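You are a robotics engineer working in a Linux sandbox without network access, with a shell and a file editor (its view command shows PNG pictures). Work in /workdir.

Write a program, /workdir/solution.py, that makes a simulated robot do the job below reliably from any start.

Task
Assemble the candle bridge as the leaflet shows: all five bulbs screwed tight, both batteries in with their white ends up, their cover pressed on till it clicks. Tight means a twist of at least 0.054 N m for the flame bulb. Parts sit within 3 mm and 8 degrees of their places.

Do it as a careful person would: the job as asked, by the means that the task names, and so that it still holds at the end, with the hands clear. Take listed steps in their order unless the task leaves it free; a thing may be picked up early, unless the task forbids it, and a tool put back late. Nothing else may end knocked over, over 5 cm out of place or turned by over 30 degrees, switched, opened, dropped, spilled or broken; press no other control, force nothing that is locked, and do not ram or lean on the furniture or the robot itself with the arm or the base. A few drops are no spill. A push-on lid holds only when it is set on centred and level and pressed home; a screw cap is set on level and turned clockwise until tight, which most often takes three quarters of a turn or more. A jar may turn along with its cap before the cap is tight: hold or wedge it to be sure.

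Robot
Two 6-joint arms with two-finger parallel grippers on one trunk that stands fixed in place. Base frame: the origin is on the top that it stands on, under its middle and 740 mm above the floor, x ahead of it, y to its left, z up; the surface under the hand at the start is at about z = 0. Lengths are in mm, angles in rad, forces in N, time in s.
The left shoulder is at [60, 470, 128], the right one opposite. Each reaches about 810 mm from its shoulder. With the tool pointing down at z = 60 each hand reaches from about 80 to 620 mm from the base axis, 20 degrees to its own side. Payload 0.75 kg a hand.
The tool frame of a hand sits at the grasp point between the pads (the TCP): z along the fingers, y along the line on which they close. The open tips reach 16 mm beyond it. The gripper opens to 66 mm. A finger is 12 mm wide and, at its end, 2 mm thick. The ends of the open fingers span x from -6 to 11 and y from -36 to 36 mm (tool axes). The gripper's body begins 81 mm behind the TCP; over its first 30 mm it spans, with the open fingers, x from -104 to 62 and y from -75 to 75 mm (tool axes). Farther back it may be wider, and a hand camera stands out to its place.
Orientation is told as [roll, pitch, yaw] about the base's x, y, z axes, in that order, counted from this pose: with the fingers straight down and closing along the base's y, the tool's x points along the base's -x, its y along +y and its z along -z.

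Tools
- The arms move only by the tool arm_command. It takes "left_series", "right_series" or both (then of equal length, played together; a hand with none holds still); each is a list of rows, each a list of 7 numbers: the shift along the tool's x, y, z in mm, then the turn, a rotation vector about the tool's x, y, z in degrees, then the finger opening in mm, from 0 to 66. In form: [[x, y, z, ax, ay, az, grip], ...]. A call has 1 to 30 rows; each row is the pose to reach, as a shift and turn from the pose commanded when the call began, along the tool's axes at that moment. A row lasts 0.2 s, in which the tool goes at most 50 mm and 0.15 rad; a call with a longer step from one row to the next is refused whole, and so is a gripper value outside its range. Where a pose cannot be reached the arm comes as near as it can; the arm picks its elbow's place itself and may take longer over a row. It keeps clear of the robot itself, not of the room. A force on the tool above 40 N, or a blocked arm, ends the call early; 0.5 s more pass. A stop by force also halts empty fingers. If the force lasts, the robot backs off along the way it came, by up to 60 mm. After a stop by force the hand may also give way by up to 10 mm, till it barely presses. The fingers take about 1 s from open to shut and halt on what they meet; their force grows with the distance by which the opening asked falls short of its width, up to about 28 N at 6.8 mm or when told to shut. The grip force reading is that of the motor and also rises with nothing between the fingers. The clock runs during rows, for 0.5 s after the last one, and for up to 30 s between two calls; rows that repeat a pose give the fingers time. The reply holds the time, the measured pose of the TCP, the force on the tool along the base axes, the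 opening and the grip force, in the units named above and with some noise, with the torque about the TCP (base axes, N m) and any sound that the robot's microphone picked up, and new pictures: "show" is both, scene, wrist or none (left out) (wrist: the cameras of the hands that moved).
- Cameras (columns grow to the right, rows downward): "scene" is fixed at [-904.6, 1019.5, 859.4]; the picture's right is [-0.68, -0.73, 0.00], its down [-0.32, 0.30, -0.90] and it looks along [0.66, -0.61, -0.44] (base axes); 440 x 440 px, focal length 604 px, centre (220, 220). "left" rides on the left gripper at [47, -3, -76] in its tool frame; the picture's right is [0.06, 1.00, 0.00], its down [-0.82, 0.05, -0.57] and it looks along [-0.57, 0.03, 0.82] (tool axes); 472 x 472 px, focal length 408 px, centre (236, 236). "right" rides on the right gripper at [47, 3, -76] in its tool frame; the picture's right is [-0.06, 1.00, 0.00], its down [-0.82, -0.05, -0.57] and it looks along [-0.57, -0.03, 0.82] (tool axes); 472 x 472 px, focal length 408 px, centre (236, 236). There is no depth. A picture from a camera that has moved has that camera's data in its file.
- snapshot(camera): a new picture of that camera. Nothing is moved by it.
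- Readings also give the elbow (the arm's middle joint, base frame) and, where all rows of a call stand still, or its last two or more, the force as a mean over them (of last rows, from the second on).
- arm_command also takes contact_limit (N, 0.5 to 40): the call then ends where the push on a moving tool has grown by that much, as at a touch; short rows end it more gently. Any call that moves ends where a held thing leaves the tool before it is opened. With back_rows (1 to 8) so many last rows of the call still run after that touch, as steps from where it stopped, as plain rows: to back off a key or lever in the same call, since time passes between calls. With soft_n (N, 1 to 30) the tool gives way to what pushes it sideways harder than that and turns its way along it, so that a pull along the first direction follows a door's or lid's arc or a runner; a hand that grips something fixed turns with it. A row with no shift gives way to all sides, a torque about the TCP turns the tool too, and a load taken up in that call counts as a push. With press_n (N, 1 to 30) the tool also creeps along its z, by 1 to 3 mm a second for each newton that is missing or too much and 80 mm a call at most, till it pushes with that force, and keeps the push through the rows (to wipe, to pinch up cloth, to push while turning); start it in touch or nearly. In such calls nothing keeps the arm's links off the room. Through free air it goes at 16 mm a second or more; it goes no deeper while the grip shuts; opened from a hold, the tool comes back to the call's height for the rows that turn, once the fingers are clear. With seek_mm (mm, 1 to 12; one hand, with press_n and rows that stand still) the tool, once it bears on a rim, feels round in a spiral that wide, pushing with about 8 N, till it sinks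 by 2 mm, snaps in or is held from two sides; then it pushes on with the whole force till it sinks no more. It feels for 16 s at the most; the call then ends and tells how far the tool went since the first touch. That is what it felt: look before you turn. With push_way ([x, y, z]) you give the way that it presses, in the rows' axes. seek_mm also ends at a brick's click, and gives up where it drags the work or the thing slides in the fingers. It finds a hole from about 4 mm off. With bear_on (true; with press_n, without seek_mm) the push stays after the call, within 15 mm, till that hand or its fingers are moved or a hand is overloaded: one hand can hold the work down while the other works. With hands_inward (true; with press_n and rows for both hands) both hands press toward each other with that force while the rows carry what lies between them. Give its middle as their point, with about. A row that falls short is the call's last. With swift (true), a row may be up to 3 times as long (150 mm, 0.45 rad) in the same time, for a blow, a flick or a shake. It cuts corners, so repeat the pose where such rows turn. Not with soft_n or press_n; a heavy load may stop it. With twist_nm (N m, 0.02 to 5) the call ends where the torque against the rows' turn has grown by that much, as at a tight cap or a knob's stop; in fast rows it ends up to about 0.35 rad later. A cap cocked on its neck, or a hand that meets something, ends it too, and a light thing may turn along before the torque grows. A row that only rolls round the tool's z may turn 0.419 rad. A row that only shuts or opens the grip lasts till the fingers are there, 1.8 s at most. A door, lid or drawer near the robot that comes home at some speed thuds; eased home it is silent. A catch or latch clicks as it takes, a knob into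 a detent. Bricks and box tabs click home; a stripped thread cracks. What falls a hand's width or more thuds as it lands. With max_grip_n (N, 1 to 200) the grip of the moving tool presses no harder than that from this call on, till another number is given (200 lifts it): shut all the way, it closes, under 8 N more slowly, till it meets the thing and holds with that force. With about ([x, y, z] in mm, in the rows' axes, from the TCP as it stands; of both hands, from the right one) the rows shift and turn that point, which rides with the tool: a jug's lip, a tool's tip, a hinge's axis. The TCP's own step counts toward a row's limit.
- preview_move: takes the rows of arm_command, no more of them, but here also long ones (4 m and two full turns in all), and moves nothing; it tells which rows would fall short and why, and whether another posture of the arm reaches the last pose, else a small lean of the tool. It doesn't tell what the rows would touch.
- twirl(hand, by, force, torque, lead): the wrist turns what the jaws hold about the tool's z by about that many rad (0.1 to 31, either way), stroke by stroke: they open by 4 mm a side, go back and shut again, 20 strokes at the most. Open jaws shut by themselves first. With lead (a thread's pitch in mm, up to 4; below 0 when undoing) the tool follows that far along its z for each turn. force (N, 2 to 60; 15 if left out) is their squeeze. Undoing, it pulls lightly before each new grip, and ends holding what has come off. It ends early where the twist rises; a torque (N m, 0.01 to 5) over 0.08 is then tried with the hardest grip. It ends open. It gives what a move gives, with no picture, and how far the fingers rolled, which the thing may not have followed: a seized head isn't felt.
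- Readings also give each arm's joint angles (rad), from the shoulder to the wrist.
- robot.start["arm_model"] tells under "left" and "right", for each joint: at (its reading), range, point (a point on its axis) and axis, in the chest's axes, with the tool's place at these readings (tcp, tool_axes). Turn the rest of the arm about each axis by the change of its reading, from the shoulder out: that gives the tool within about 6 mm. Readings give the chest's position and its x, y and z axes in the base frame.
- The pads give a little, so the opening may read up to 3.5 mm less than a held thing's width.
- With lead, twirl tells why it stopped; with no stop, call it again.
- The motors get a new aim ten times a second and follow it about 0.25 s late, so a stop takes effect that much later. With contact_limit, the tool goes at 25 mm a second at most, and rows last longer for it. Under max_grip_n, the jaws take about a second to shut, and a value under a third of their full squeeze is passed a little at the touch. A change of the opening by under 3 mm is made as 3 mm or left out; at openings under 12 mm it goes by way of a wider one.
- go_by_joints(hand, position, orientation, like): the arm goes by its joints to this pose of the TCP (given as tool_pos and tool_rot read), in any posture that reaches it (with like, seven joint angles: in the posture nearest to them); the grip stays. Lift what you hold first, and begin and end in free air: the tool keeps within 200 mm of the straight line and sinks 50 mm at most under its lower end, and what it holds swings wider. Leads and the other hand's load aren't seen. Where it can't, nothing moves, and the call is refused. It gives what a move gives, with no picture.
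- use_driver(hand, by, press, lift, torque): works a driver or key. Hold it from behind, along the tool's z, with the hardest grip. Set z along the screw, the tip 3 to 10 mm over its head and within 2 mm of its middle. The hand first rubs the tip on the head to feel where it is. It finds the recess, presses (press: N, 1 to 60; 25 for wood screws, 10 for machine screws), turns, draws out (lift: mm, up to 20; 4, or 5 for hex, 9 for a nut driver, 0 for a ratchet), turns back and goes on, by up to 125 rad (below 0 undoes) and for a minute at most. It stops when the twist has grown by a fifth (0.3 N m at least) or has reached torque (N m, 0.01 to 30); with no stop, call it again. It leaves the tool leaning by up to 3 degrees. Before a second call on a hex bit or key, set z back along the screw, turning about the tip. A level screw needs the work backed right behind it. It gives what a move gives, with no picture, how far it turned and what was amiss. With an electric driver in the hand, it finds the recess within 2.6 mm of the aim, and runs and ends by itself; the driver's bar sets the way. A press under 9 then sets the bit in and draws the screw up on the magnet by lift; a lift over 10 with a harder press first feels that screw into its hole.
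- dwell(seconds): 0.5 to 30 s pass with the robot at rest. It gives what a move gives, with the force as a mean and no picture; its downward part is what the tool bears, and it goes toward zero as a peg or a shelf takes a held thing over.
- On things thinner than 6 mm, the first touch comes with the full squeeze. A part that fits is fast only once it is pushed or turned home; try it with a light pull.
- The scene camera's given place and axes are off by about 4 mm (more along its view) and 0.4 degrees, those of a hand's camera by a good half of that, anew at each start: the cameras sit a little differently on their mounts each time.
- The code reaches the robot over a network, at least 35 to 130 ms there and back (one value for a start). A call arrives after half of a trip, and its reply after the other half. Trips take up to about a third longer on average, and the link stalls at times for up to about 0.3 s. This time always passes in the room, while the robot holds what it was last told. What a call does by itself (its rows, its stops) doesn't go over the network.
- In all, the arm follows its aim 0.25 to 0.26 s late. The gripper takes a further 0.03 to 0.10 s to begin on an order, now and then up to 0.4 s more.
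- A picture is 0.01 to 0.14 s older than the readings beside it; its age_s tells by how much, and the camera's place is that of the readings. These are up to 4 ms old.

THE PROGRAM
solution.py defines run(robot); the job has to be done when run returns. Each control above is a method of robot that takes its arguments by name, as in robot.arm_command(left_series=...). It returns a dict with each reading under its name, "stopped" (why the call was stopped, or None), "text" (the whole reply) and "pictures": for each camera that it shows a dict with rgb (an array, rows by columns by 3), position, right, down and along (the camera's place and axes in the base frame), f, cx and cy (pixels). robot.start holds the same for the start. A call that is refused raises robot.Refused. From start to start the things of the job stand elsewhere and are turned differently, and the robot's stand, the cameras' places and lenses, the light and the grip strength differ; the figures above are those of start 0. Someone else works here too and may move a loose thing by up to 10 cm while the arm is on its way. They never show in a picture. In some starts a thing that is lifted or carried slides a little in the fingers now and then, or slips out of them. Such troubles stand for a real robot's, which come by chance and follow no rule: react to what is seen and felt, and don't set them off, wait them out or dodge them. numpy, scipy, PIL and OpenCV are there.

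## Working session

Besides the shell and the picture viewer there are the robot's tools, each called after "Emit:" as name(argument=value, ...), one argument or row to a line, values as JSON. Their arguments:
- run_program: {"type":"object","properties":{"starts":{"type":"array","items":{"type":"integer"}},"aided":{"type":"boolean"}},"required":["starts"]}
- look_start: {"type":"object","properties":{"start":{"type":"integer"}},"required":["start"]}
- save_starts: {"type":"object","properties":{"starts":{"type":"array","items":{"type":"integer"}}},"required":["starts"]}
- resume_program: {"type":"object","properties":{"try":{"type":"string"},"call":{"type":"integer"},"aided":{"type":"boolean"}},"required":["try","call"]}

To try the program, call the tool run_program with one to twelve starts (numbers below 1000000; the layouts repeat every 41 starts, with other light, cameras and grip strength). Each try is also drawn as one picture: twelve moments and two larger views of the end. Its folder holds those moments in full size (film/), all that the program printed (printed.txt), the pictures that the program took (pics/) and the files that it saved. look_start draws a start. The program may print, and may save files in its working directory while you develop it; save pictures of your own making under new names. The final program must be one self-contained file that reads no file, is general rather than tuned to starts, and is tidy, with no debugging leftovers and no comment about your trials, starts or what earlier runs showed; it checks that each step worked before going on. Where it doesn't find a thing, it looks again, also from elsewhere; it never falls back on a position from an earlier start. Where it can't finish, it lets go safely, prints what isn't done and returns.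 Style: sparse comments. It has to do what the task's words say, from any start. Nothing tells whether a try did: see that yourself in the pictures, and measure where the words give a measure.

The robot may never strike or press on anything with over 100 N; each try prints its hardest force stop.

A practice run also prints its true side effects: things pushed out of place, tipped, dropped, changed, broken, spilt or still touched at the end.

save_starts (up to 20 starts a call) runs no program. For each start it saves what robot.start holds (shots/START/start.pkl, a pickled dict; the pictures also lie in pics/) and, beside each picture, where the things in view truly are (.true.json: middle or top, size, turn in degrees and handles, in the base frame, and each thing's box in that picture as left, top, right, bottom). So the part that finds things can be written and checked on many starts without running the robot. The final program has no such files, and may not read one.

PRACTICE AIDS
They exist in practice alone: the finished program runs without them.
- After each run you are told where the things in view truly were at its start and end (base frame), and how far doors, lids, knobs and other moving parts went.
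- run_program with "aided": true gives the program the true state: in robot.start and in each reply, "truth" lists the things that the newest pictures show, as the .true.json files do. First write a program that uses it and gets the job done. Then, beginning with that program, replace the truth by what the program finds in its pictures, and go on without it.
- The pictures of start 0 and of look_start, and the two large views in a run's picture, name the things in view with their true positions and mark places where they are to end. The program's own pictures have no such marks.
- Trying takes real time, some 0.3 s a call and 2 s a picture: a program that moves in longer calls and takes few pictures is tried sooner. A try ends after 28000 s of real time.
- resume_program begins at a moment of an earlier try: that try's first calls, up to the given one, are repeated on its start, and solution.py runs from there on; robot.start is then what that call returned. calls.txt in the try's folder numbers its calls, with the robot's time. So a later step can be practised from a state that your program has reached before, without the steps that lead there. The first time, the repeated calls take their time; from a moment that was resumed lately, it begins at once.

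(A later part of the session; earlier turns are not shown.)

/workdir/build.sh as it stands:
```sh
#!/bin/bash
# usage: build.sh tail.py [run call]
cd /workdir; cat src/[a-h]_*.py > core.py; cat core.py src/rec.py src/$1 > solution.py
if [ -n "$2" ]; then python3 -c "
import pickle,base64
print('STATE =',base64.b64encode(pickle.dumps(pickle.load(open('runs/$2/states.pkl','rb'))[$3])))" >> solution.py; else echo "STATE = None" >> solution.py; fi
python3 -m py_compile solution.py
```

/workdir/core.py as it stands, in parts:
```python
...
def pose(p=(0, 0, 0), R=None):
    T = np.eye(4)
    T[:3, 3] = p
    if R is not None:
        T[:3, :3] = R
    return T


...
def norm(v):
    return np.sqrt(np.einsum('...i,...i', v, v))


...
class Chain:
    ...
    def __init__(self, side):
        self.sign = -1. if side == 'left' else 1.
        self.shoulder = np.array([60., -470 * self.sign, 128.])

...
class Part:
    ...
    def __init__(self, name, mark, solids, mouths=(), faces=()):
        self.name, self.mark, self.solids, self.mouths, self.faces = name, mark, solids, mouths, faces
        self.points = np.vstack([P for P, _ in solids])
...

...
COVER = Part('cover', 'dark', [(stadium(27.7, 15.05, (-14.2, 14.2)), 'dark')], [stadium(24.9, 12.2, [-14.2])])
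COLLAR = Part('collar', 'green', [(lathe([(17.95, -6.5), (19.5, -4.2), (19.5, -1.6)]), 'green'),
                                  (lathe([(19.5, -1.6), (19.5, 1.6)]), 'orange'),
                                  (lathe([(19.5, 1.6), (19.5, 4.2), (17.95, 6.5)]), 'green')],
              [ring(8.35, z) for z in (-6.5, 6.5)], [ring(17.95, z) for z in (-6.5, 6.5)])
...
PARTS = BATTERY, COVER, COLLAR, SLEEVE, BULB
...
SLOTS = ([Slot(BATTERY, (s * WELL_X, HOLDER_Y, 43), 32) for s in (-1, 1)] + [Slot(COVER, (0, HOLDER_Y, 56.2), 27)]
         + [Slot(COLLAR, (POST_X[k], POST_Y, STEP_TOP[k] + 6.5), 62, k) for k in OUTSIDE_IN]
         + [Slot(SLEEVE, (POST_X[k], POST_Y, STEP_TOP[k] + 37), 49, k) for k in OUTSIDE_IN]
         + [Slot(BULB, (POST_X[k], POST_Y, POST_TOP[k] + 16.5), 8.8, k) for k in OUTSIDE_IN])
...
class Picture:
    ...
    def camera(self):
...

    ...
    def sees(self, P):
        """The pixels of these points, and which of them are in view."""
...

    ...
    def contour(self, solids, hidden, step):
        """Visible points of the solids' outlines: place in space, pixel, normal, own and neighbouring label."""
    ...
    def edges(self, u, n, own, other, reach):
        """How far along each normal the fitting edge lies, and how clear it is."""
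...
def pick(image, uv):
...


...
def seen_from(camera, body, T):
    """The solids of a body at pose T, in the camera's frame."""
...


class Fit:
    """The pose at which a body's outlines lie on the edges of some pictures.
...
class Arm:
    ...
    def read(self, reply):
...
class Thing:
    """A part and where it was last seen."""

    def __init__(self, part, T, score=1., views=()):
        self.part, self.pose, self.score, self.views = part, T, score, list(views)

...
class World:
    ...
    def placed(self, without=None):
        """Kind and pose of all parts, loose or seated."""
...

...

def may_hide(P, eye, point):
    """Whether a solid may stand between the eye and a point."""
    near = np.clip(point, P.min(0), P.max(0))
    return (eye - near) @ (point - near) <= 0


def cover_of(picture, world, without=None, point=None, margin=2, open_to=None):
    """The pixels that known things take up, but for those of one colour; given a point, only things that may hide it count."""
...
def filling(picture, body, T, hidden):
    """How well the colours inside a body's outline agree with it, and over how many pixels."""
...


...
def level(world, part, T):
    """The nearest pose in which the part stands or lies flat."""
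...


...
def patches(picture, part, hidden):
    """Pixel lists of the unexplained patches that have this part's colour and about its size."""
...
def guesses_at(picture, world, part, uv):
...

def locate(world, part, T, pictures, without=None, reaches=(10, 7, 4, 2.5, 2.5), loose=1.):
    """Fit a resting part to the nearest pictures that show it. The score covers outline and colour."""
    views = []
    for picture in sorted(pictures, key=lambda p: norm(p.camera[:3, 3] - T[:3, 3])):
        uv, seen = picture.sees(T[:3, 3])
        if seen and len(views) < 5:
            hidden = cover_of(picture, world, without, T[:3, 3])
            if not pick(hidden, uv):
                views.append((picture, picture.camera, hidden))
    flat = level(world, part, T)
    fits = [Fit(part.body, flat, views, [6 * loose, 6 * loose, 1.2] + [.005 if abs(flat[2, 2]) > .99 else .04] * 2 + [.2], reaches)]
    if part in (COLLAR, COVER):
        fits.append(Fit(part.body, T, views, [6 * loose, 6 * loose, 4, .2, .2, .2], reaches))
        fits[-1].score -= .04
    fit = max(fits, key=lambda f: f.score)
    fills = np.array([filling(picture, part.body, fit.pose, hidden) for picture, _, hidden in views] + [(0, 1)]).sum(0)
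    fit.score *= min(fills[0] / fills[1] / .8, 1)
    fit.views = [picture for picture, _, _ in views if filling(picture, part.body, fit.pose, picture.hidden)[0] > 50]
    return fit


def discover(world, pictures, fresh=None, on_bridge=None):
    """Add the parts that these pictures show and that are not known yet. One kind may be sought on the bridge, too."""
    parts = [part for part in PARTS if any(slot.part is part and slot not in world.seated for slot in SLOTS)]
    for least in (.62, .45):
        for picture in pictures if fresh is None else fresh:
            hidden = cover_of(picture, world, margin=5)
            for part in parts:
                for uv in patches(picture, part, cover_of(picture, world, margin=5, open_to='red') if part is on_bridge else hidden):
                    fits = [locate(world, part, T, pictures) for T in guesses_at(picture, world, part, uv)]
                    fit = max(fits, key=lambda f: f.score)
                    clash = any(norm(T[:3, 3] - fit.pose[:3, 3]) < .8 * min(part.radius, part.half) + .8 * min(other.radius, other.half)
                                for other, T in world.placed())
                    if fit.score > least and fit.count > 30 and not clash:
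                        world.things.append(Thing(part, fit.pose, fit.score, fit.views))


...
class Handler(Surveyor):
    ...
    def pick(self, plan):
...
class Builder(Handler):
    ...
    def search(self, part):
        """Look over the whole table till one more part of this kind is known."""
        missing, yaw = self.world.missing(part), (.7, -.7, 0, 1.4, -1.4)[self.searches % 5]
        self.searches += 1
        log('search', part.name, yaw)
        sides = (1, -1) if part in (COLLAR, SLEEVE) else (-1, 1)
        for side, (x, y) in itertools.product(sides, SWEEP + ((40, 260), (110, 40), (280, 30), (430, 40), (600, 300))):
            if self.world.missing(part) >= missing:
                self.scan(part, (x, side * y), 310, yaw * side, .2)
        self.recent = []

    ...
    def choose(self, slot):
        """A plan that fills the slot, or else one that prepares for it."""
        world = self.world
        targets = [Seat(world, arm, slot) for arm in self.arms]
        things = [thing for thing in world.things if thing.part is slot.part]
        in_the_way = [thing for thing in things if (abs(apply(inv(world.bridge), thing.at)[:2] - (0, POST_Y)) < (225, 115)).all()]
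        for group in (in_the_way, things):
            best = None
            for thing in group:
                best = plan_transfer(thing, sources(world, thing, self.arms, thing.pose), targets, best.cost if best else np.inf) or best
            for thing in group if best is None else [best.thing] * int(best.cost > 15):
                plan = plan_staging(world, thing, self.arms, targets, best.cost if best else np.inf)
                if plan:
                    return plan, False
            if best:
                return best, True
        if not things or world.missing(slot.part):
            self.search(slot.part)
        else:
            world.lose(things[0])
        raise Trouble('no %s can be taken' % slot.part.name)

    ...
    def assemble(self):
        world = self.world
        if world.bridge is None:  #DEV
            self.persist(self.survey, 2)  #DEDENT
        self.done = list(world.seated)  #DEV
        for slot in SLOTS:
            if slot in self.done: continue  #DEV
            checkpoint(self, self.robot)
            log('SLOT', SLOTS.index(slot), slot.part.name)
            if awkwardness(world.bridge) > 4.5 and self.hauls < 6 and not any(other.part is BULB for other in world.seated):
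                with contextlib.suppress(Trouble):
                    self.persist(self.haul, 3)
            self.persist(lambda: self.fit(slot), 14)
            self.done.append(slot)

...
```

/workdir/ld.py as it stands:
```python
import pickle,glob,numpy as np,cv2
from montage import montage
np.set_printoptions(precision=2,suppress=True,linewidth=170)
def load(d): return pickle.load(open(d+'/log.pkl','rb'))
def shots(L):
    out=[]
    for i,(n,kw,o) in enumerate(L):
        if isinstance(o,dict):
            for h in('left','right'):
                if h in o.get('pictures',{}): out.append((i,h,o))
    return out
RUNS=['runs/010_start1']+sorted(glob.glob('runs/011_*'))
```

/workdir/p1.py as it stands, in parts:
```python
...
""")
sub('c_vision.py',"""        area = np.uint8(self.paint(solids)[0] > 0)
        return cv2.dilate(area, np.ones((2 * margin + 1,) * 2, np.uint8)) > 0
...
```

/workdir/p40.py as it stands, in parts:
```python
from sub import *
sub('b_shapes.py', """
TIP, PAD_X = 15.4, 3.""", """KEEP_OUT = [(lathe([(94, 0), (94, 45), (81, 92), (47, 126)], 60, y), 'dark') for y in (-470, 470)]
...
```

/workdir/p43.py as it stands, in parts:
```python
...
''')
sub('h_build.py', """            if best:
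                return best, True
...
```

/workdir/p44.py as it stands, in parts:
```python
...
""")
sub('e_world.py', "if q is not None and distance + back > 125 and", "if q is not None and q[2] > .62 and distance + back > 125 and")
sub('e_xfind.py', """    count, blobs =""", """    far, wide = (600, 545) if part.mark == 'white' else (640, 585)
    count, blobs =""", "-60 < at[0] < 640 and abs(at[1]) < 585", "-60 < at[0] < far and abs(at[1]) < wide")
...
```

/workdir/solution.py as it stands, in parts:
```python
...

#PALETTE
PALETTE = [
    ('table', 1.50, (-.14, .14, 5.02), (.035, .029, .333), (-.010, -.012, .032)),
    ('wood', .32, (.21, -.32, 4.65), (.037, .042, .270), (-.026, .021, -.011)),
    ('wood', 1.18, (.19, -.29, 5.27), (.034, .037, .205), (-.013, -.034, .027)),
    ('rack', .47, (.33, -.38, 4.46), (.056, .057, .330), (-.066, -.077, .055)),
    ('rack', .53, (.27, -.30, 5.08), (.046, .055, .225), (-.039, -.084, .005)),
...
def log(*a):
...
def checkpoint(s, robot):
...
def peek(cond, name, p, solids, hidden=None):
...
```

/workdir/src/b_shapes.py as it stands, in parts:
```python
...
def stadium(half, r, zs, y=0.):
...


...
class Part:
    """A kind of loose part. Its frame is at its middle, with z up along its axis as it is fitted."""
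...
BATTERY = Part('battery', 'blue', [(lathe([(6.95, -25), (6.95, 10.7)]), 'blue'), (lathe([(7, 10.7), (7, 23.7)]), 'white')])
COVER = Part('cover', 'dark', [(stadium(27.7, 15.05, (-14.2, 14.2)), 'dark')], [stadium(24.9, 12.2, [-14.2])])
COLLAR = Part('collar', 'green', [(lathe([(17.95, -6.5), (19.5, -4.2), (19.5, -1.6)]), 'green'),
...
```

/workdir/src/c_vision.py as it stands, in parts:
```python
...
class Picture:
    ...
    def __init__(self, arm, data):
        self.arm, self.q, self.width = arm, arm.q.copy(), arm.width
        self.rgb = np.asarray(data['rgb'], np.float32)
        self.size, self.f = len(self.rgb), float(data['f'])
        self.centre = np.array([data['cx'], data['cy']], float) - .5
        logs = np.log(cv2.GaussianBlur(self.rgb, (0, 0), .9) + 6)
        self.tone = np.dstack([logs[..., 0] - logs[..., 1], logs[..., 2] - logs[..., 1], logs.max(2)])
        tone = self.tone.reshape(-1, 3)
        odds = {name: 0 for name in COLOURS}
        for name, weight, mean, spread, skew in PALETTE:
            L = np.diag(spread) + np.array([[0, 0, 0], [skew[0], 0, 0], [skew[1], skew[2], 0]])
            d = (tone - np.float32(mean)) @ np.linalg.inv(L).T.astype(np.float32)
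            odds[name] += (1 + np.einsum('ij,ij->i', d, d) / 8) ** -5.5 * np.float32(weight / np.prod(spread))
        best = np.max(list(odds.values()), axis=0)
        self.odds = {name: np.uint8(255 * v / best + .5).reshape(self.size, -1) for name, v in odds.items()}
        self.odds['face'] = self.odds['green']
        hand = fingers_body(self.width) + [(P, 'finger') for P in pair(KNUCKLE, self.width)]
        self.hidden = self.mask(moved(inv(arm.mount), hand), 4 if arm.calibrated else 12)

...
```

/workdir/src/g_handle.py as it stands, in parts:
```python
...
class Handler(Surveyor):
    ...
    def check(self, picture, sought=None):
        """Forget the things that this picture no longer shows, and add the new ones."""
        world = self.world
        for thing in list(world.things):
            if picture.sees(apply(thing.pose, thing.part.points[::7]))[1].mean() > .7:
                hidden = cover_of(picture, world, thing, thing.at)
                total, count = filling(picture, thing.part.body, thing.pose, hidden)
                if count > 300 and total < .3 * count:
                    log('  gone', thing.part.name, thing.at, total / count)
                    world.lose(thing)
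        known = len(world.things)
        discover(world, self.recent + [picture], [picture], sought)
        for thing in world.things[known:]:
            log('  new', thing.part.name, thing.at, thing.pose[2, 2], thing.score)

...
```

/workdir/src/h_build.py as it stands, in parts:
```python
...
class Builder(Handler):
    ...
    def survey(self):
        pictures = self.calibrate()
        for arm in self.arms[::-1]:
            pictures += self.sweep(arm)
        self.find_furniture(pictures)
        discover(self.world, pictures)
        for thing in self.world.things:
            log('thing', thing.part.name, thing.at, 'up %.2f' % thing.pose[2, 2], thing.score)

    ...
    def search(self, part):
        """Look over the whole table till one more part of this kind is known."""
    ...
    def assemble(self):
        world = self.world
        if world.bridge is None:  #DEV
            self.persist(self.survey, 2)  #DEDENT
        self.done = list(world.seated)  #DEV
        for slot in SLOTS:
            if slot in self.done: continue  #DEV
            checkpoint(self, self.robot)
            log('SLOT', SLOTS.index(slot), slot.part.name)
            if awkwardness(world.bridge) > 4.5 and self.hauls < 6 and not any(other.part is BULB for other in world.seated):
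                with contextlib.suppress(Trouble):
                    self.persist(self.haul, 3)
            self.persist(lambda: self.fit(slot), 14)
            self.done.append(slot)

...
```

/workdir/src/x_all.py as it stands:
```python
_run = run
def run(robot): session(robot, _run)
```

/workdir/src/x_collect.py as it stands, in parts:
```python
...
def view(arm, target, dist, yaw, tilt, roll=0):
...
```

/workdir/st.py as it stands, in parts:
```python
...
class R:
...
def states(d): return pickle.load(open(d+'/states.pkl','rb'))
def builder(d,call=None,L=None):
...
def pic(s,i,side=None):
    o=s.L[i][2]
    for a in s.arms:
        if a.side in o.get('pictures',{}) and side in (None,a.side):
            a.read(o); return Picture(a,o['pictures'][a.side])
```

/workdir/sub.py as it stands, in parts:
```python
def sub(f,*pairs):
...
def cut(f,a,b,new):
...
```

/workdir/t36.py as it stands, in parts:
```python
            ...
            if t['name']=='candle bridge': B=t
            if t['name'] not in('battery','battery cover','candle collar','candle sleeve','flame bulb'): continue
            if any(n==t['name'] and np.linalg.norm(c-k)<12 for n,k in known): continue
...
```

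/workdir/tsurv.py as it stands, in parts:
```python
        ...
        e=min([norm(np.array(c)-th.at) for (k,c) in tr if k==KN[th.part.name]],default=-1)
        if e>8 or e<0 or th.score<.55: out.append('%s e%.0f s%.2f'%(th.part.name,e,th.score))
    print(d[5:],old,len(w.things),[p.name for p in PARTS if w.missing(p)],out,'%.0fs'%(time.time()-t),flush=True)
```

```bash
cd /workdir && for d in runs/028_* runs/029_* runs/032_* runs/034_*; do echo -n "${d:5} "; grep calibration $d/dbg.txt | sed 's/np.float64(\(0\...\)[0-9]*)/\1/g' | cut -c12-70 | tr '\n' '|'; grep '^thing' $d/dbg.txt | awk '{s+=$NF; n++; if(m==""||$NF<m)m=$NF} END {printf " n=%d mean %.2f min %.2f\n", n, s/n, m}'; done
```

```text
028_start0  14 1.9 [0.97, 0.97] [215.52 -18.13]| n=17 mean 0.73 min 0.59
028_start10  14 1.75 [0.96, 0.97] [229.86  -6.93]| n=18 mean 0.81 min 0.62
028_start11  14 1.42 [0.97, 0.96] [325.52 -66.37]| n=18 mean 0.74 min 0.61
028_start13  13 3.76 [0.98, 0.95] [369.66 -16.74]| n=18 mean 0.69 min 0.55
028_start14  14 2.59 [0.97, 0.94] [306.78  22.38]| n=18 mean 0.81 min 0.54
028_start15  14 3.0 [0.96, 0.92] [322.77  52.53]| n=19 mean 0.74 min 0.49
029_start17  14 1.71 [0.97, 0.97] [271.09  -9.08]| n=18 mean 0.78 min 0.60
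029_start18  14 2.48 [0.96, 0.96] [286.83 -58.58]| n=18 mean 0.71 min 0.62
029_start19  14 2.4 [0.97, 0.97] [363.61 -41.72]| n=18 mean 0.76 min 0.56
029_start2  14 1.63 [0.95, 0.97] [222.1  -84.48]| n=19 mean 0.69 min 0.46
029_start5  14 3.44 [0.96, 0.97] [318.22 -48.42]| n=18 mean 0.63 min 0.49
029_start8  14 3.2 [0.96, 0.95] [348.33 -15.06]| n=18 mean 0.77 min 0.56
032_start21  14 2.88 [0.92, 0.97] [217.63 -11.13]| n=18 mean 0.77 min 0.58
032_start23  14 3.91 [0.96, 0.96] [193.82 -62.92]| n=18 mean 0.82 min 0.70
032_start24  14 2.79 [0.69, 0.96] [239.28 -11.34]| n=18 mean 0.69 min 0.48
032_start27  14 2.37 [0.98, 0.96] [347.02 -59.13]| n=18 mean 0.71 min 0.62
032_start28  14 2.46 [0.97, 0.97] [296.7  -15.13]| n=18 mean 0.75 min 0.61
032_start29  14 3.77 [0.96, 0.97] [264.9  -65.03]| n=18 mean 0.63 min 0.45
034_start30  14 1.76 [0.96, 0.97] [349.57  -9.16]| n=18 mean 0.79 min 0.55
034_start31  14 2.03 [0.97, 0.96] [250.75  45.58]| n=18 mean 0.79 min 0.69
034_start32  14 2.9 [0.96, 0.98] [258.88 -46.29]| n=18 mean 0.73 min 0.52
034_start33  14 2.67 [0.97, 0.96] [305.48  -7.22]| n=18 mean 0.74 min 0.55
034_start34  14 2.5 [0.96, 0.96] [295.11 -48.54]| n=18 mean 0.77 min 0.53
034_start35  14 4.31 [0.97, 0.97] [281.42  47.18]| n=17 mean 0.61 min 0.47
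```

```bash
cd /workdir && cat > t40.py <<'E'
from st import *
import sys
d=sys.argv[1]
L=load(d); S=states(d); s=builder(d,L=L); n=min(S); w=s.world
P=[pic(s,i) for i in range(1,n+1) if L[i][2].get('pictures')]
at=np.array([311,-341,22.])
ims=[]
for k,p in enumerate(P):
    uv,seen=p.sees(at)
    if not seen: continue
    hid=cover_of(p,w,margin=5)
    ps=[u for u in patches(p,COVER,hid) if norm(u.mean(0)-uv)<40]
    out=[]
    for u in ps:
        fits=[locate(w,COVER,T,P) for T in guesses_at(p,w,COVER,u)]
        f=max(fits,key=lambda f:f.score)
        single=[locate(w,COVER,f.pose,[q]) for q in f.views]
        out.append((round(f.score,2),f.count,f.pose[:3,3].round(0),round(f.pose[2,2],1),[(round(g.score,2),g.pose[:2,3].round(0)) for g in single]))
    print(k,p.arm.side,uv.round(0),'dist %.0f'%norm(p.camera[:3,3]-at),out)
    x,y=np.int32(np.clip(uv,60,411)); ims.append(cv2.resize(p.rgb[y-60:y+60,x-60:x+60,::-1].astype(np.uint8),None,fx=2,fy=2))
cv2.imwrite('v.png',np.hstack(ims))
E
python3 t40.py runs/034_start35
```

```text
0 left [121. 448.] dist 608 []
2 left [282. 374.] dist 623 []
15 right [28. 60.] dist 295 []
18 right [256. 200.] dist 284 [(np.float64(0.44), 258, array([ 308., -340.,   23.]), np.float64(1.0), [(np.float64(0.88), array([ 309., -339.])), (np.float64(0.45), array([ 307., -340.])), (np.float64(0.77), array([ 309., -340.])), (np.float64(0.53), array([ 308., -341.])), (np.float64(0.47), array([ 305., -338.]))])]
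20 right [186. 364.] dist 382 [(np.float64(0.42), 269, array([ 309., -339.,   23.]), np.float64(1.0), [(np.float64(0.87), array([ 309., -339.])), (np.float64(0.45), array([ 307., -340.])), (np.float64(0.77), array([ 309., -340.])), (np.float64(0.53), array([ 308., -341.])), (np.float64(0.47), array([ 305., -339.]))])]
```

```bash
cd /workdir && cp -r src src_bak_034 && cat > t41.py <<'E'
"""Candidate scores in the survey: joint and per view."""
from st import *
import sys,glob
KN={'battery':'battery','cover':'battery cover','collar':'candle collar','sleeve':'candle sleeve','bulb':'flame bulb'}
def apart(world,part,fit,pictures,without=None):
    tot=cnt=0; fills=np.array([0,1.]); each=[]
    for p in fit.views:
        hidden=cover_of(p,world,without,fit.pose[:3,3])
        f=Fit(part.body,fit.pose,[(p,p.camera,hidden)],[3,3,1.5,.03,.03,.05],(6,4,2.5,2.5))
        fl=np.array(filling(p,part.body,f.pose,hidden))
        tot+=f.score*f.count; cnt+=f.count; fills+=fl
        each.append((f.score*min(fl[0]/max(fl[1],1)/.8,1),f.count))
    return tot/max(cnt,1)*min(fills[0]/fills[1]/.8,1),each
rows=[]
for d in sys.argv[2:]:
    L=load(d); S=states(d); s=builder(d,L=L); n=min(S); w=s.world; w.things=[]
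    P=[pic(s,i) for i in range(1,n+1) if L[i][2].get('pictures')]
    tr={}
    for i in range(n+1):
        for x in L[i][2].get('truth',[]): tr[x['name'],tuple(x['centre'])]=x
    for least in (.62,.45):
        for picture in P:
            hidden=cover_of(picture,w,margin=5)
            for part in PARTS:
                for uv in patches(picture,part,hidden):
                    fits=[locate(w,part,T,P) for T in guesses_at(picture,w,part,uv)]
                    fit=max(fits,key=lambda f:f.score)
                    clash=any(norm(T[:3,3]-fit.pose[:3,3])<.8*min(part.radius,part.half)+.8*min(o.radius,o.half) for o,T in w.placed())
                    if clash or fit.count<=30: continue
                    e=min([norm(np.array(c)-fit.pose[:3,3]) for (k,c) in tr if k==KN[part.name]],default=99)
                    a,each=apart(w,part,fit,P)
                    rows.append((d,least,part.name,fit.pose[:3,3],fit.pose[2,2],e,fit.score,a,each))
                    if fit.score>least: w.things.append(Thing(part,fit.pose,fit.score,fit.views))
    pickle.dump(rows,open(sys.argv[1],'wb'))
E
(timeout 560 python3 t41.py c1.pkl runs/034_* runs/029_* > /dev/null 2>e1.txt &  timeout 560 python3 t41.py c2.pkl runs/032_* runs/028_* >/dev/null 2>e2.txt; wait); cat e1.txt e2.txt | tail -3
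cat > t42.py <<'E'
import pickle,numpy as np,collections
R=pickle.load(open('c1.pkl','rb'))+pickle.load(open('c2.pkl','rb'))
print(len({r[0] for r in R}),'runs')
for name in ('battery','cover','collar','sleeve','bulb'):
    for lab,sel in (('true ',lambda r:r[5]<11),('false',lambda r:r[5]>=11)):
        v=[r for r in R if r[2]==name and sel(r)]
        if not v: continue
        j=np.array([r[6] for r in v]); a=np.array([r[7] for r in v]); b=np.array([max([s for s,c in r[8] if c>25],default=0) for r in v])
        q=(0,2,10,50) if lab=='true ' else (50,90,98,100)
        print(name.ljust(8),lab,len(v),'joint',np.percentile(j,q).round(2),'apart',np.percentile(a,q).round(2),'best',np.percentile(b,q).round(2))
E
python3 t42.py
```

```text
24 runs
battery  true  67 joint [0.29 0.5  0.56 0.69] apart [0.76 0.78 0.84 0.89] best [0.84 0.86 0.9  0.93]
battery  false 8 joint [0.11 0.35 0.72 0.82] apart [0.13 0.41 0.81 0.91] best [0.16 0.93 0.94 0.94]
cover    true  9 joint [0.38 0.39 0.41 0.62] apart [0.46 0.46 0.47 0.69] best [0.55 0.56 0.59 0.81]
cover    false 272 joint [0.1  0.55 0.73 0.89] apart [0.12 0.66 0.84 0.94] best [0.25 0.82 0.92 0.98]
collar   true  247 joint [0.07 0.16 0.44 0.6 ] apart [0.06 0.17 0.6  0.78] best [0.06 0.27 0.74 0.93]
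collar   false 15 joint [0.11 0.18 0.21 0.22] apart [0.13 0.27 0.3  0.31] best [0.22 0.73 0.74 0.74]
sleeve   true  149 joint [0.21 0.38 0.58 0.76] apart [0.44 0.63 0.82 0.92] best [0.79 0.81 0.92 0.96]
sleeve   false 104 joint [0.06 0.17 0.3  0.32] apart [0.09 0.26 0.43 0.69] best [0.15 0.46 0.69 0.91]
bulb     true  176 joint [0.26 0.4  0.49 0.6 ] apart [0.63 0.65 0.73 0.86] best [0.66 0.68 0.82 0.93]
bulb     false 42 joint [0.62 0.82 0.85 0.86] apart [0.78 0.9  0.92 0.94] best [0.83 0.95 0.96 0.97]
```

```bash
cd /workdir && cat > t42.py <<'E'
import pickle,numpy as np,collections,re
R=pickle.load(open('c1.pkl','rb'))+pickle.load(open('c2.pkl','rb'))
K={}
for d in {r[0] for r in R}:
    K[d]=[(m[1],np.array([float(m[2]),float(m[3])])) for m in re.finditer(r'(?:pick|gone) (\w+) (?:\w+ )?\[\s*(\S+)\s+(\S+)',open(d+'/dbg.txt').read())]
def true(r): return r[5]<11 or any(k==r[2] and np.linalg.norm(p-r[3][:2])<11 for k,p in K[r[0]])
for name in ('battery','cover','collar','sleeve','bulb'):
    for lab,sel in (('true ',true),('false',lambda r:not true(r))):
        v=[r for r in R if r[2]==name and sel(r)]
        if not v: continue
        j=np.array([r[6] for r in v]); a=np.array([r[7] for r in v]); b=np.array([max([s for s,c in r[8] if c>25],default=0) for r in v])
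        q=(0,2,10,50) if lab=='true ' else (50,90,98,100)
        print(name.ljust(8),lab,len(v),'joint',np.percentile(j,q).round(2),'apart',np.percentile(a,q).round(2),'best',np.percentile(b,q).round(2))
for r in R:
    if (not true(r) and r[7]>.45) or (true(r) and r[7]<.55 and r[1]<.5): print(true(r),r[0][5:],r[1],r[2],r[3].round(0),'%.1f %.2f %.2f'%(r[4],r[6],r[7]),[(round(float(s),2),c) for s,c in r[8]])
E
python3 t42.py | cut -c1-190
```

```text
battery  true  71 joint [0.07 0.09 0.55 0.69] apart [0.09 0.11 0.83 0.89] best [0.1  0.21 0.89 0.93]
battery  false 4 joint [0.12 0.15 0.15 0.15] apart [0.14 0.19 0.2  0.2 ] best [0.15 0.71 0.88 0.92]
cover    true  74 joint [0.13 0.14 0.18 0.54] apart [0.15 0.15 0.23 0.65] best [0.19 0.2  0.35 0.79]
cover    false 207 joint [0.07 0.19 0.26 0.33] apart [0.08 0.22 0.33 0.4 ] best [0.2  0.4  0.54 0.59]
collar   true  254 joint [0.06 0.11 0.28 0.6 ] apart [0.06 0.12 0.53 0.77] best [0.06 0.21 0.71 0.93]
collar   false 8 joint [0.11 0.19 0.22 0.22] apart [0.13 0.28 0.3  0.31] best [0.24 0.74 0.74 0.74]
sleeve   true  159 joint [0.1  0.14 0.42 0.75] apart [0.12 0.17 0.75 0.92] best [0.17 0.28 0.83 0.96]
sleeve   false 94 joint [0.05 0.13 0.3  0.32] apart [0.07 0.26 0.37 0.57] best [0.15 0.39 0.64 0.84]
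bulb     true  211 joint [0.12 0.22 0.49 0.61] apart [0.15 0.41 0.71 0.85] best [0.21 0.65 0.8  0.92]
bulb     false 7 joint [0.11 0.17 0.18 0.18] apart [0.22 0.42 0.46 0.47] best [0.17 0.84 0.84 0.84]
False 034_start30 0.62 bulb [ 486. -231.   32.] 1.0 0.17 0.47 [(0.01, 38), (0.82, 42), (0.84, 35), (0.67, 33)]
True 034_start33 0.45 collar [516. 248.  29.] -0.0 0.11 0.13 [(0.15, 86), (0.09, 67), (0.07, 29), (0.15, 46), (0.23, 34)]
True 034_start35 0.45 battery [ 395. -360.   15.] -0.0 0.07 0.09 [(0.09, 45), (0.07, 72), (0.1, 59), (0.1, 47), (0.09, 50)]
True 029_start19 0.45 cover [ 432. -324.   23.] 0.0 0.13 0.15 [(0.12, 101), (0.19, 93), (0.15, 107), (0.09, 57), (0.14, 74)]
True 029_start19 0.45 cover [ 435. -322.   22.] 0.0 0.17 0.19 [(0.17, 64), (0.2, 70), (0.07, 38), (0.16, 33), (0.39, 54)]
True 029_start5 0.45 bulb [ 351. -287.   30.] 1.0 0.33 0.45 [(0.21, 39), (0.2, 35), (0.19, 39), (0.8, 32), (0.84, 44)]
True 032_start21 0.45 cover [ 394. -220.   23.] 0.2 0.31 0.37 [(0.35, 92), (0.55, 48), (0.32, 69), (0.28, 45), (0.34, 68)]
True 032_start21 0.45 cover [ 393. -219.   23.] 0.0 0.34 0.47 [(0.52, 93), (0.56, 50), (0.41, 71), (0.28, 45), (0.43, 71)]
True 032_start24 0.45 cover [ 306. -351.   24.] 0.1 0.22 0.29 [(0.35, 84), (0.23, 59), (0.26, 67), (0.33, 61), (0.26, 63)]
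False 032_start27 0.62 sleeve [479. 184.  24.] 1.0 0.32 0.57 [(0.84, 64), (0.99, 24), (0.78, 54), (0.03, 18), (0.07, 45)]
True 032_start29 0.45 sleeve [338. 233.  32.] 1.0 0.21 0.44 [(0.17, 88), (0.8, 56), (0.31, 80), (0.94, 11), (0.7, 50)]
True 028_start0 0.45 collar [ 62. 258.   6.] 1.0 0.07 0.06 [(0.06, 94)]
```

```bash
cd /workdir && grep -n "\.views\|loose\|\.score" src/[e-h]_*.py | cut -c1-170 | grep -v "log(\|peek("; cat > p45.py <<'E'
from sub import *
cut('e_xfind.py', "def locate(", "def discover(", '''def locate(world, part, T, pictures, without=None):
    """Fit a resting part to the nearest pictures that show it. The score covers outline and colour, view by view."""
    views = []
    for picture in sorted(pictures, key=lambda p: norm(p.camera[:3, 3] - T[:3, 3])):
        uv, seen = picture.sees(T[:3, 3])
        if seen and len(views) < 5:
            hidden = cover_of(picture, world, without, T[:3, 3])
            if not pick(hidden, uv):
                views.append((picture, picture.camera, hidden))
    flat, reaches = level(world, part, T), (10, 7, 4, 2.5, 2.5)
    fit = Fit(part.body, flat, views, [6, 6, 1.2] + [.005 if abs(flat[2, 2]) > .99 else .04] * 2 + [.2], reaches)
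    if part in (COLLAR, COVER):
        tilted = Fit(part.body, T, views, [6, 6, 4, .2, .2, .2], reaches)
        fit = tilted if tilted.score > fit.score + .04 else fit
    singles = [fit] * len(views)
    if len(views) > 1 and fit.score > .15:
        singles = [Fit(part.body, fit.pose, [view], [3, 3, 1.5, .03, .03, .05], (6, 4, 2.5, 2.5)) for view in views]
    sums = np.sum([(single.score * single.count, single.count) + filling(picture, part.body, single.pose, hidden)
                   for single, (picture, _, hidden) in zip(singles, views)] + [(0, 1, 0, 1)], axis=0)
    fit.score = sums[0] / sums[1] * min(sums[2] / sums[3] / .8, 1)
    return fit


''')
sub('e_xfind.py', "for least in (.62, .45):", "for least in (CLEARLY, .45):", "Thing(part, fit.pose, fit.score, fit.views)", "Thing(part, fit.pose, fit.score)",
 "def may_hide(", "CLEARLY = .72\n\n\ndef may_hide(")
sub('e_world.py', """    def __init__(self, part, T, score=1., views=()):
        self.part, self.pose, self.score, self.views = part, T, score, list(views)""", """    def __init__(self, part, T, score=1.):
        self.part, self.pose, self.score = part, T, score""")
sub('h_build.py', '''till one more part of this kind is known."""
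        missing, yaw = self.world.missing(part), (''', '''till one more part of this kind is clearly seen."""
        known, yaw = list(self.world.things), (''',
"            if self.world.missing(part) >= missing:\n", "            if not any(thing.part is part and thing.score > CLEARLY and thing not in known for thing in self.world.things):\n",
"        things = [thing for thing in world.things if thing.part is slot.part]\n",
"""        wanted = sum(other.part is slot.part and other not in world.seated for other in SLOTS)
        things = sorted((thing for thing in world.things if thing.part is slot.part), key=lambda thing: thing.score)[-wanted:]
""", "self.fit(slot), 14)", "self.fit(slot), 20)")
E
cat sub.py; python3 p45.py && ./build.sh x_all.py && sed -n '/^def locate/,/^def discover/p' core.py | tail -8
```

```text
src/e_world.py:18:        self.part, self.pose, self.score, self.views = part, T, score, list(views)
src/e_world.py:69:        """Kind and pose of all parts, loose or seated."""
src/e_xfind.py:77:def locate(world, part, T, pictures, without=None, reaches=(10, 7, 4, 2.5, 2.5), loose=1.):
src/e_xfind.py:87:    fits = [Fit(part.body, flat, views, [6 * loose, 6 * loose, 1.2] + [.005 if abs(flat[2, 2]) > .99 else .04] * 2 + [.2], reaches)]
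src/e_xfind.py:89:        fits.append(Fit(part.body, T, views, [6 * loose, 6 * loose, 4, .2, .2, .2], reaches))
src/e_xfind.py:90:        fits[-1].score -= .04
src/e_xfind.py:91:    fit = max(fits, key=lambda f: f.score)
src/e_xfind.py:93:    fit.score *= min(fills[0] / fills[1] / .8, 1)
src/e_xfind.py:94:    fit.views = [picture for picture, _, _ in views if filling(picture, part.body, fit.pose, picture.hidden)[0] > 50]
src/e_xfind.py:107:                    fit = max(fits, key=lambda f: f.score)
src/e_xfind.py:110:                    if fit.score > least and fit.count > 30 and not clash:
src/e_xfind.py:111:                        world.things.append(Thing(part, fit.pose, fit.score, fit.views))
src/e_zplan.py:255:    loose = [(thing.part, thing.pose) for thing in world.things]
src/e_zplan.py:269:             and all(hull.gap(T, apply(P, part.points)) > 30 for part, P in loose)][:12]
src/f_survey.py:47:            if fit.score > .68 and fit.count > 150:
src/g_handle.py:57:        if fit.score < .42:
src/g_handle.py:77:        if fit.score < .3:
src/g_handle.py:94:        if thing not in world.things or fit.score < .4:
src/g_handle.py:296:        return fit.pose[2, 3] - T[2, 3] if fit.score > .3 and total > .3 * count else None
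src/h_build.py:66:        """Take the hand up into free air, letting go first of anything but a loose part."""
def sub(f,*pairs):
    f='/workdir/src/'+f.replace('src/',''); s=open(f).read()
    for a,b in zip(pairs[::2],pairs[1::2]):
        assert a in s,(f,a); s=s.replace(a,b)
    open(f,'w').write(s)
def cut(f,a,b,new):
    f='/workdir/src/'+f.replace('src/',''); s=open(f).read(); i=s.index(a); j=s.index(b,i+1) if b else len(s)
    open(f,'w').write(s[:i]+new+s[j:])
        singles = [Fit(part.body, fit.pose, [view], [3, 3, 1.5, .03, .03, .05], (6, 4, 2.5, 2.5)) for view in views]
    sums = np.sum([(single.score * single.count, single.count) + filling(picture, part.body, single.pose, hidden)
                   for single, (picture, _, hidden) in zip(singles, views)] + [(0, 1, 0, 1)], axis=0)
    fit.score = sums[0] / sums[1] * min(sums[2] / sums[3] / .8, 1)
    return fit


def discover(world, pictures, fresh=None, on_bridge=None):
```

```bash
cd /workdir && sed -i 's/if e>8 or e<0 or th.score<.55/if (e>8 and th.part is not COVER and th.score<.75) or th.score<.66/' tsurv.py && (timeout 570 python3 tsurv.py runs/034_* runs/029_* > o0.txt 2>&1 &  timeout 570 python3 tsurv.py runs/032_* runs/028_* > o1.txt 2>&1; wait); cat o0.txt o1.txt | cut -c1-170
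```

```text
034_start30 18 18 [] ['collar e2 s0.66'] 15s
034_start31 18 18 [] [] 7s
034_start32 18 18 [] [] 10s
034_start33 18 18 [] ['bulb e250 s0.75', 'collar e6 s0.63', 'collar e6 s0.63'] 26s
034_start34 18 18 [] ['cover e-1 s0.61'] 17s
034_start35 17 18 [] ['bulb e158 s0.75', 'cover e-1 s0.62'] 14s
029_start17 18 18 [] [] 7s
029_start18 18 18 [] ['sleeve e14 s0.73'] 7s
029_start19 18 18 [] [] 8s
029_start2 19 18 [] ['bulb e2 s0.66'] 20s
029_start5 18 18 [] [] 15s
029_start8 18 18 [] ['collar e4 s0.58'] 12s
032_start21 18 18 [] ['cover e-1 s0.47', 'collar e2 s0.65', 'collar e3 s0.63'] 25s
032_start23 18 18 [] [] 7s
032_start24 18 18 [] ['cover e-1 s0.65', 'bulb e7 s0.65'] 16s
032_start27 18 18 [] ['bulb e11 s0.63', 'bulb e11 s0.70'] 17s
032_start28 18 18 [] [] 11s
032_start29 18 18 [] [] 8s
028_start0 17 17 ['collar'] [] 15s
028_start10 18 18 [] [] 10s
028_start11 18 18 [] [] 8s
028_start13 18 18 [] [] 12s
028_start14 18 18 [] [] 11s
028_start15 19 18 [] ['bulb e2 s0.64', 'cover e-1 s0.63'] 14s
```

```bash
cd /workdir && cat > t43.py <<'E'
from st import *
import sys
rows=[]
for d in sys.argv[1:]:
    L=load(d); S=states(d); s=builder(d,L=L); n=min(S); w=s.world
    P=[pic(s,i) for i in range(1,n+1) if L[i][2].get('pictures')]
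    w.things=[]; discover(w,P); th=[t for t in w.things if t.part is COVER][0]
    ims=[]
    for p in sorted(P,key=lambda p:norm(p.camera[:3,3]-th.at)):
        uv,seen=p.sees(th.at)
        if not seen or len(ims)>=5: continue
        f=locate(w,COVER,th.pose,[p],th)
        hid=cover_of(p,w,th,th.at)
        im=p.rgb[:,:,::-1].astype(np.uint8).copy()
        x,y=np.int32(np.clip(uv,60,411)); im=cv2.resize(im[y-60:y+60,x-60:x+60],None,fx=2,fy=2)
        X,u,nn,own,other=p.contour(seen_from(p.camera,COVER.body,f.pose),hid,3)
        if len(u):
            sh,cl=p.edges(u,nn,own,other,2.5)
            for a,e,c in zip(u,sh,cl): cv2.circle(im,tuple(np.int32(((a-[x-60,y-60])*2+.5)*16)),14,(0,255,0) if abs(e)<.8 and c>.15 else (255,0,255),-1,16,4)
        t,c=filling(p,COVER.body,f.pose,hid)
        cv2.putText(im,'%.2f f%.2f up%.1f'%(f.score,t/max(c,1),f.pose[2,2]),(4,16),0,.5,(0,255,255),1)
        ims.append(im)
    rows.append(np.hstack(ims+[np.zeros_like(ims[0])]*(5-len(ims))))
cv2.imwrite('v.png',np.vstack(rows))
E
python3 t43.py runs/032_start21 runs/034_start35 runs/034_start34
```

```text
(no output)
```

View /workdir/v.png

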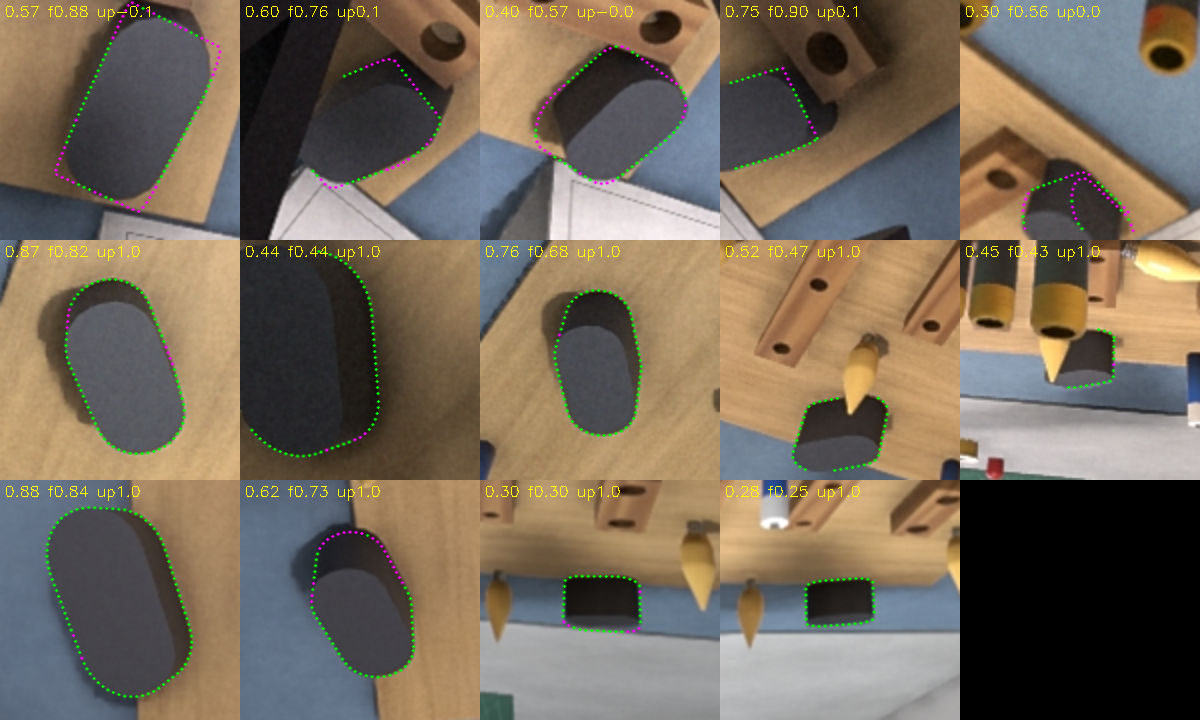

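```bash
cd /workdir && cat > p46.py <<'E'
from sub import *
sub('c_vision.py', "        self.odds['face'] = self.odds['green']\n", "        self.odds['face'] = self.odds['green']\n        self.odds['black'] = np.maximum(self.odds['dark'], self.odds['finger'])\n")
sub('b_shapes.py', "[(stadium(27.7, 15.05, (-14.2, 14.2)), 'dark')]", "[(stadium(27.7, 15.05, (-14.2, 14.2)), 'black')]", "Part('cover', 'dark'", "Part('cover', 'black'")
cut('e_xfind.py', "def discover(", None, '''def discover(world, pictures, fresh=None, on_bridge=None):
    """Add the parts that these pictures show and that are not known yet. One kind may be sought on the bridge, too."""
    def finds(picture):
        hidden = cover_of(picture, world, margin=5)
        for part in {slot.part: 0 for slot in SLOTS if slot not in world.seated}:
            for uv in patches(picture, part, cover_of(picture, world, margin=5, open_to='red') if part is on_bridge else hidden):
                fit = max((locate(world, part, T, pictures) for T in guesses_at(picture, world, part, uv)), key=lambda f: f.score)
                yield Thing(part, fit.pose, fit.score * (fit.count > 30))

    def admit(thing, least):
        size = min(thing.part.radius, thing.part.half)
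        if thing.score > least and all(norm(T[:3, 3] - thing.at) > .8 * (size + min(part.radius, part.half)) for part, T in world.placed()):
            world.things.append(thing)

    fresh = fresh or pictures
    for picture in fresh:
        for thing in finds(picture):
            admit(thing, CLEARLY)
    for thing in sorted((thing for picture in fresh for thing in finds(picture)), key=lambda thing: -thing.score):
        admit(thing, .45)
''')
E
python3 p46.py && ./build.sh x_all.py && (timeout 570 python3 tsurv.py runs/034_* runs/029_* > o0.txt 2>&1 &  timeout 570 python3 tsurv.py runs/032_* runs/028_* > o1.txt 2>&1; wait); cat o0.txt o1.txt | cut -c1-170 | grep -v "18 \[\] \[\]"; for p in battery cover collar sleeve bulb; do echo -n "$p: "; cat runs/02[89]_*/dbg.txt runs/03*/dbg.txt | grep "pick $p" | sed 's/.*score \([0-9.]*\).*/\1/' | sort -n | head -14 | tr '\n' ' '; echo; done
```

```text
034_start33 18 18 [] ['bulb e250 s0.75', 'collar e6 s0.64', 'collar e6 s0.63'] 36s
034_start35 17 18 [] ['bulb e158 s0.75'] 21s
029_start18 18 18 [] ['sleeve e14 s0.73'] 12s
029_start2 19 18 [] ['bulb e2 s0.66'] 19s
029_start8 18 18 [] ['collar e4 s0.58'] 14s
032_start21 18 18 [] ['collar e3 s0.64'] 27s
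032_start24 18 18 [] ['bulb e7 s0.65'] 21s
032_start27 18 19 [] ['bulb e11 s0.70', 'bulb e11 s0.63', 'cover e305 s0.62'] 22s
028_start0 17 17 ['collar'] [] 21s
028_start15 19 18 [] ['bulb e2 s0.64'] 18s
battery: 0.66 0.76 0.84 0.86 0.89 0.89 0.89 0.9 0.9 0.9 0.9 0.91 0.91 0.92 
cover: 0.0 0.0 0.05 0.22 0.55 0.55 0.6 0.73 0.77 0.77 0.79 0.81 0.81 0.81 
collar: 0.0 0.0 0.0 0.0 0.0 0.07 0.57 0.59 0.59 0.6 0.6 0.61 0.61 0.61 
sleeve: 0.0 0.47 0.61 0.62 0.62 0.64 0.65 0.65 0.66 0.68 0.69 0.69 0.7 0.73 
bulb: 0.0 0.29 0.36 0.37 0.39 0.47 0.51 0.55 0.63 0.63 0.63 0.71 0.71 0.71 
```

```bash
cd /workdir && sed -i 's/th=\[t for t in w.things if t.part is COVER\]\[0\]/th=[t for t in w.things if t.part is COVER][-1]; print(th.at)/' t43.py && python3 t43.py runs/032_start27
```

```text
[ 158.5  -450.61   13.88]
```

View /workdir/v.png

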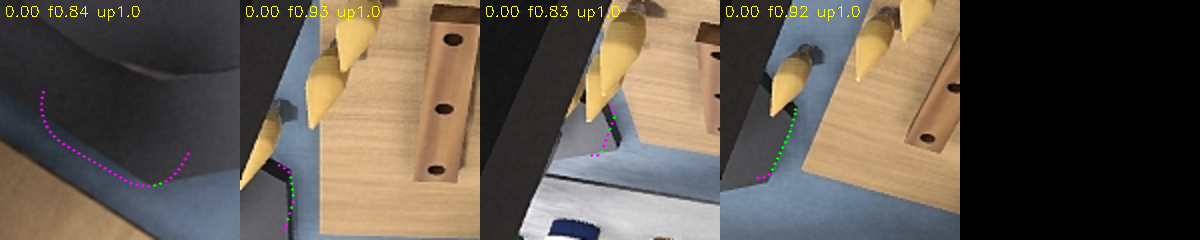

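```bash
cd /workdir && cat > p47.py <<'E'
from sub import *
sub('e_xfind.py', "        admit(thing, .45)\n", "        admit(thing, .45 if world.missing(thing.part) else CLEARLY)\n")
sub('g_handle.py', """        known = len(world.things)
        discover(world, self.recent + [picture], [picture], sought)
        for thing in world.things[known:]:
""", """        known = len(world.things)  #DEV
        discover(world, self.recent + [picture], [picture], sought)
        for thing in world.things[known:]:  #DEV
""", "fit.score < .4:\n            world.lose", "fit.score < (.6 if part is COVER else .4):\n            world.lose")
sub('h_build.py', "        for thing in self.world.things:\n            log('thing'", "        for thing in self.world.things:  #DEV\n            log('thing'")
E
python3 p47.py && cat > final.py <<'E'
"""Build the tidy program: python3 final.py [out]"""
import glob,re,sys,ast
text=''.join(open(f).read().rstrip('\n')+'\n\n\n' if False else open(f).read() for f in sorted(glob.glob('/workdir/src/[a-h]_*.py')))
out=[]
for line in text.split('\n'):
    s=line.strip()
    if s.startswith(('log(','peek(','checkpoint(')) or s.endswith('#DEV') or s in('#PALETTE','#END'): continue
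    if s.endswith('#DEDENT'): line=line[4:].replace('#DEDENT','').rstrip()
    out.append(line.rstrip())
text='\n'.join(out).strip('\n')+'\n'
text=re.sub(r'\n+(# -{5,})',r'\n\n\n\1',text)
text=re.sub(r'\n{4,}','\n\n\n',text)
ast.parse(text)
for bad in ('log(','peek','checkpoint','_tb','STATE','truth','open('):
    assert not re.search(r'(?<![\w.])'+re.escape(bad),text),bad
open(sys.argv[1] if len(sys.argv)>1 else '/workdir/solution.py','w').write(text)
print(len(text.split('\n')),'lines; longest',max(map(len,text.split('\n'))))
E
python3 final.py /tmp/fin.py; python3 -m pyflakes /tmp/fin.py 2>&1 | head; ./build.sh x_all.py
```

```text
2004 lines; longest 159
python3.13: No module named pyflakes
```

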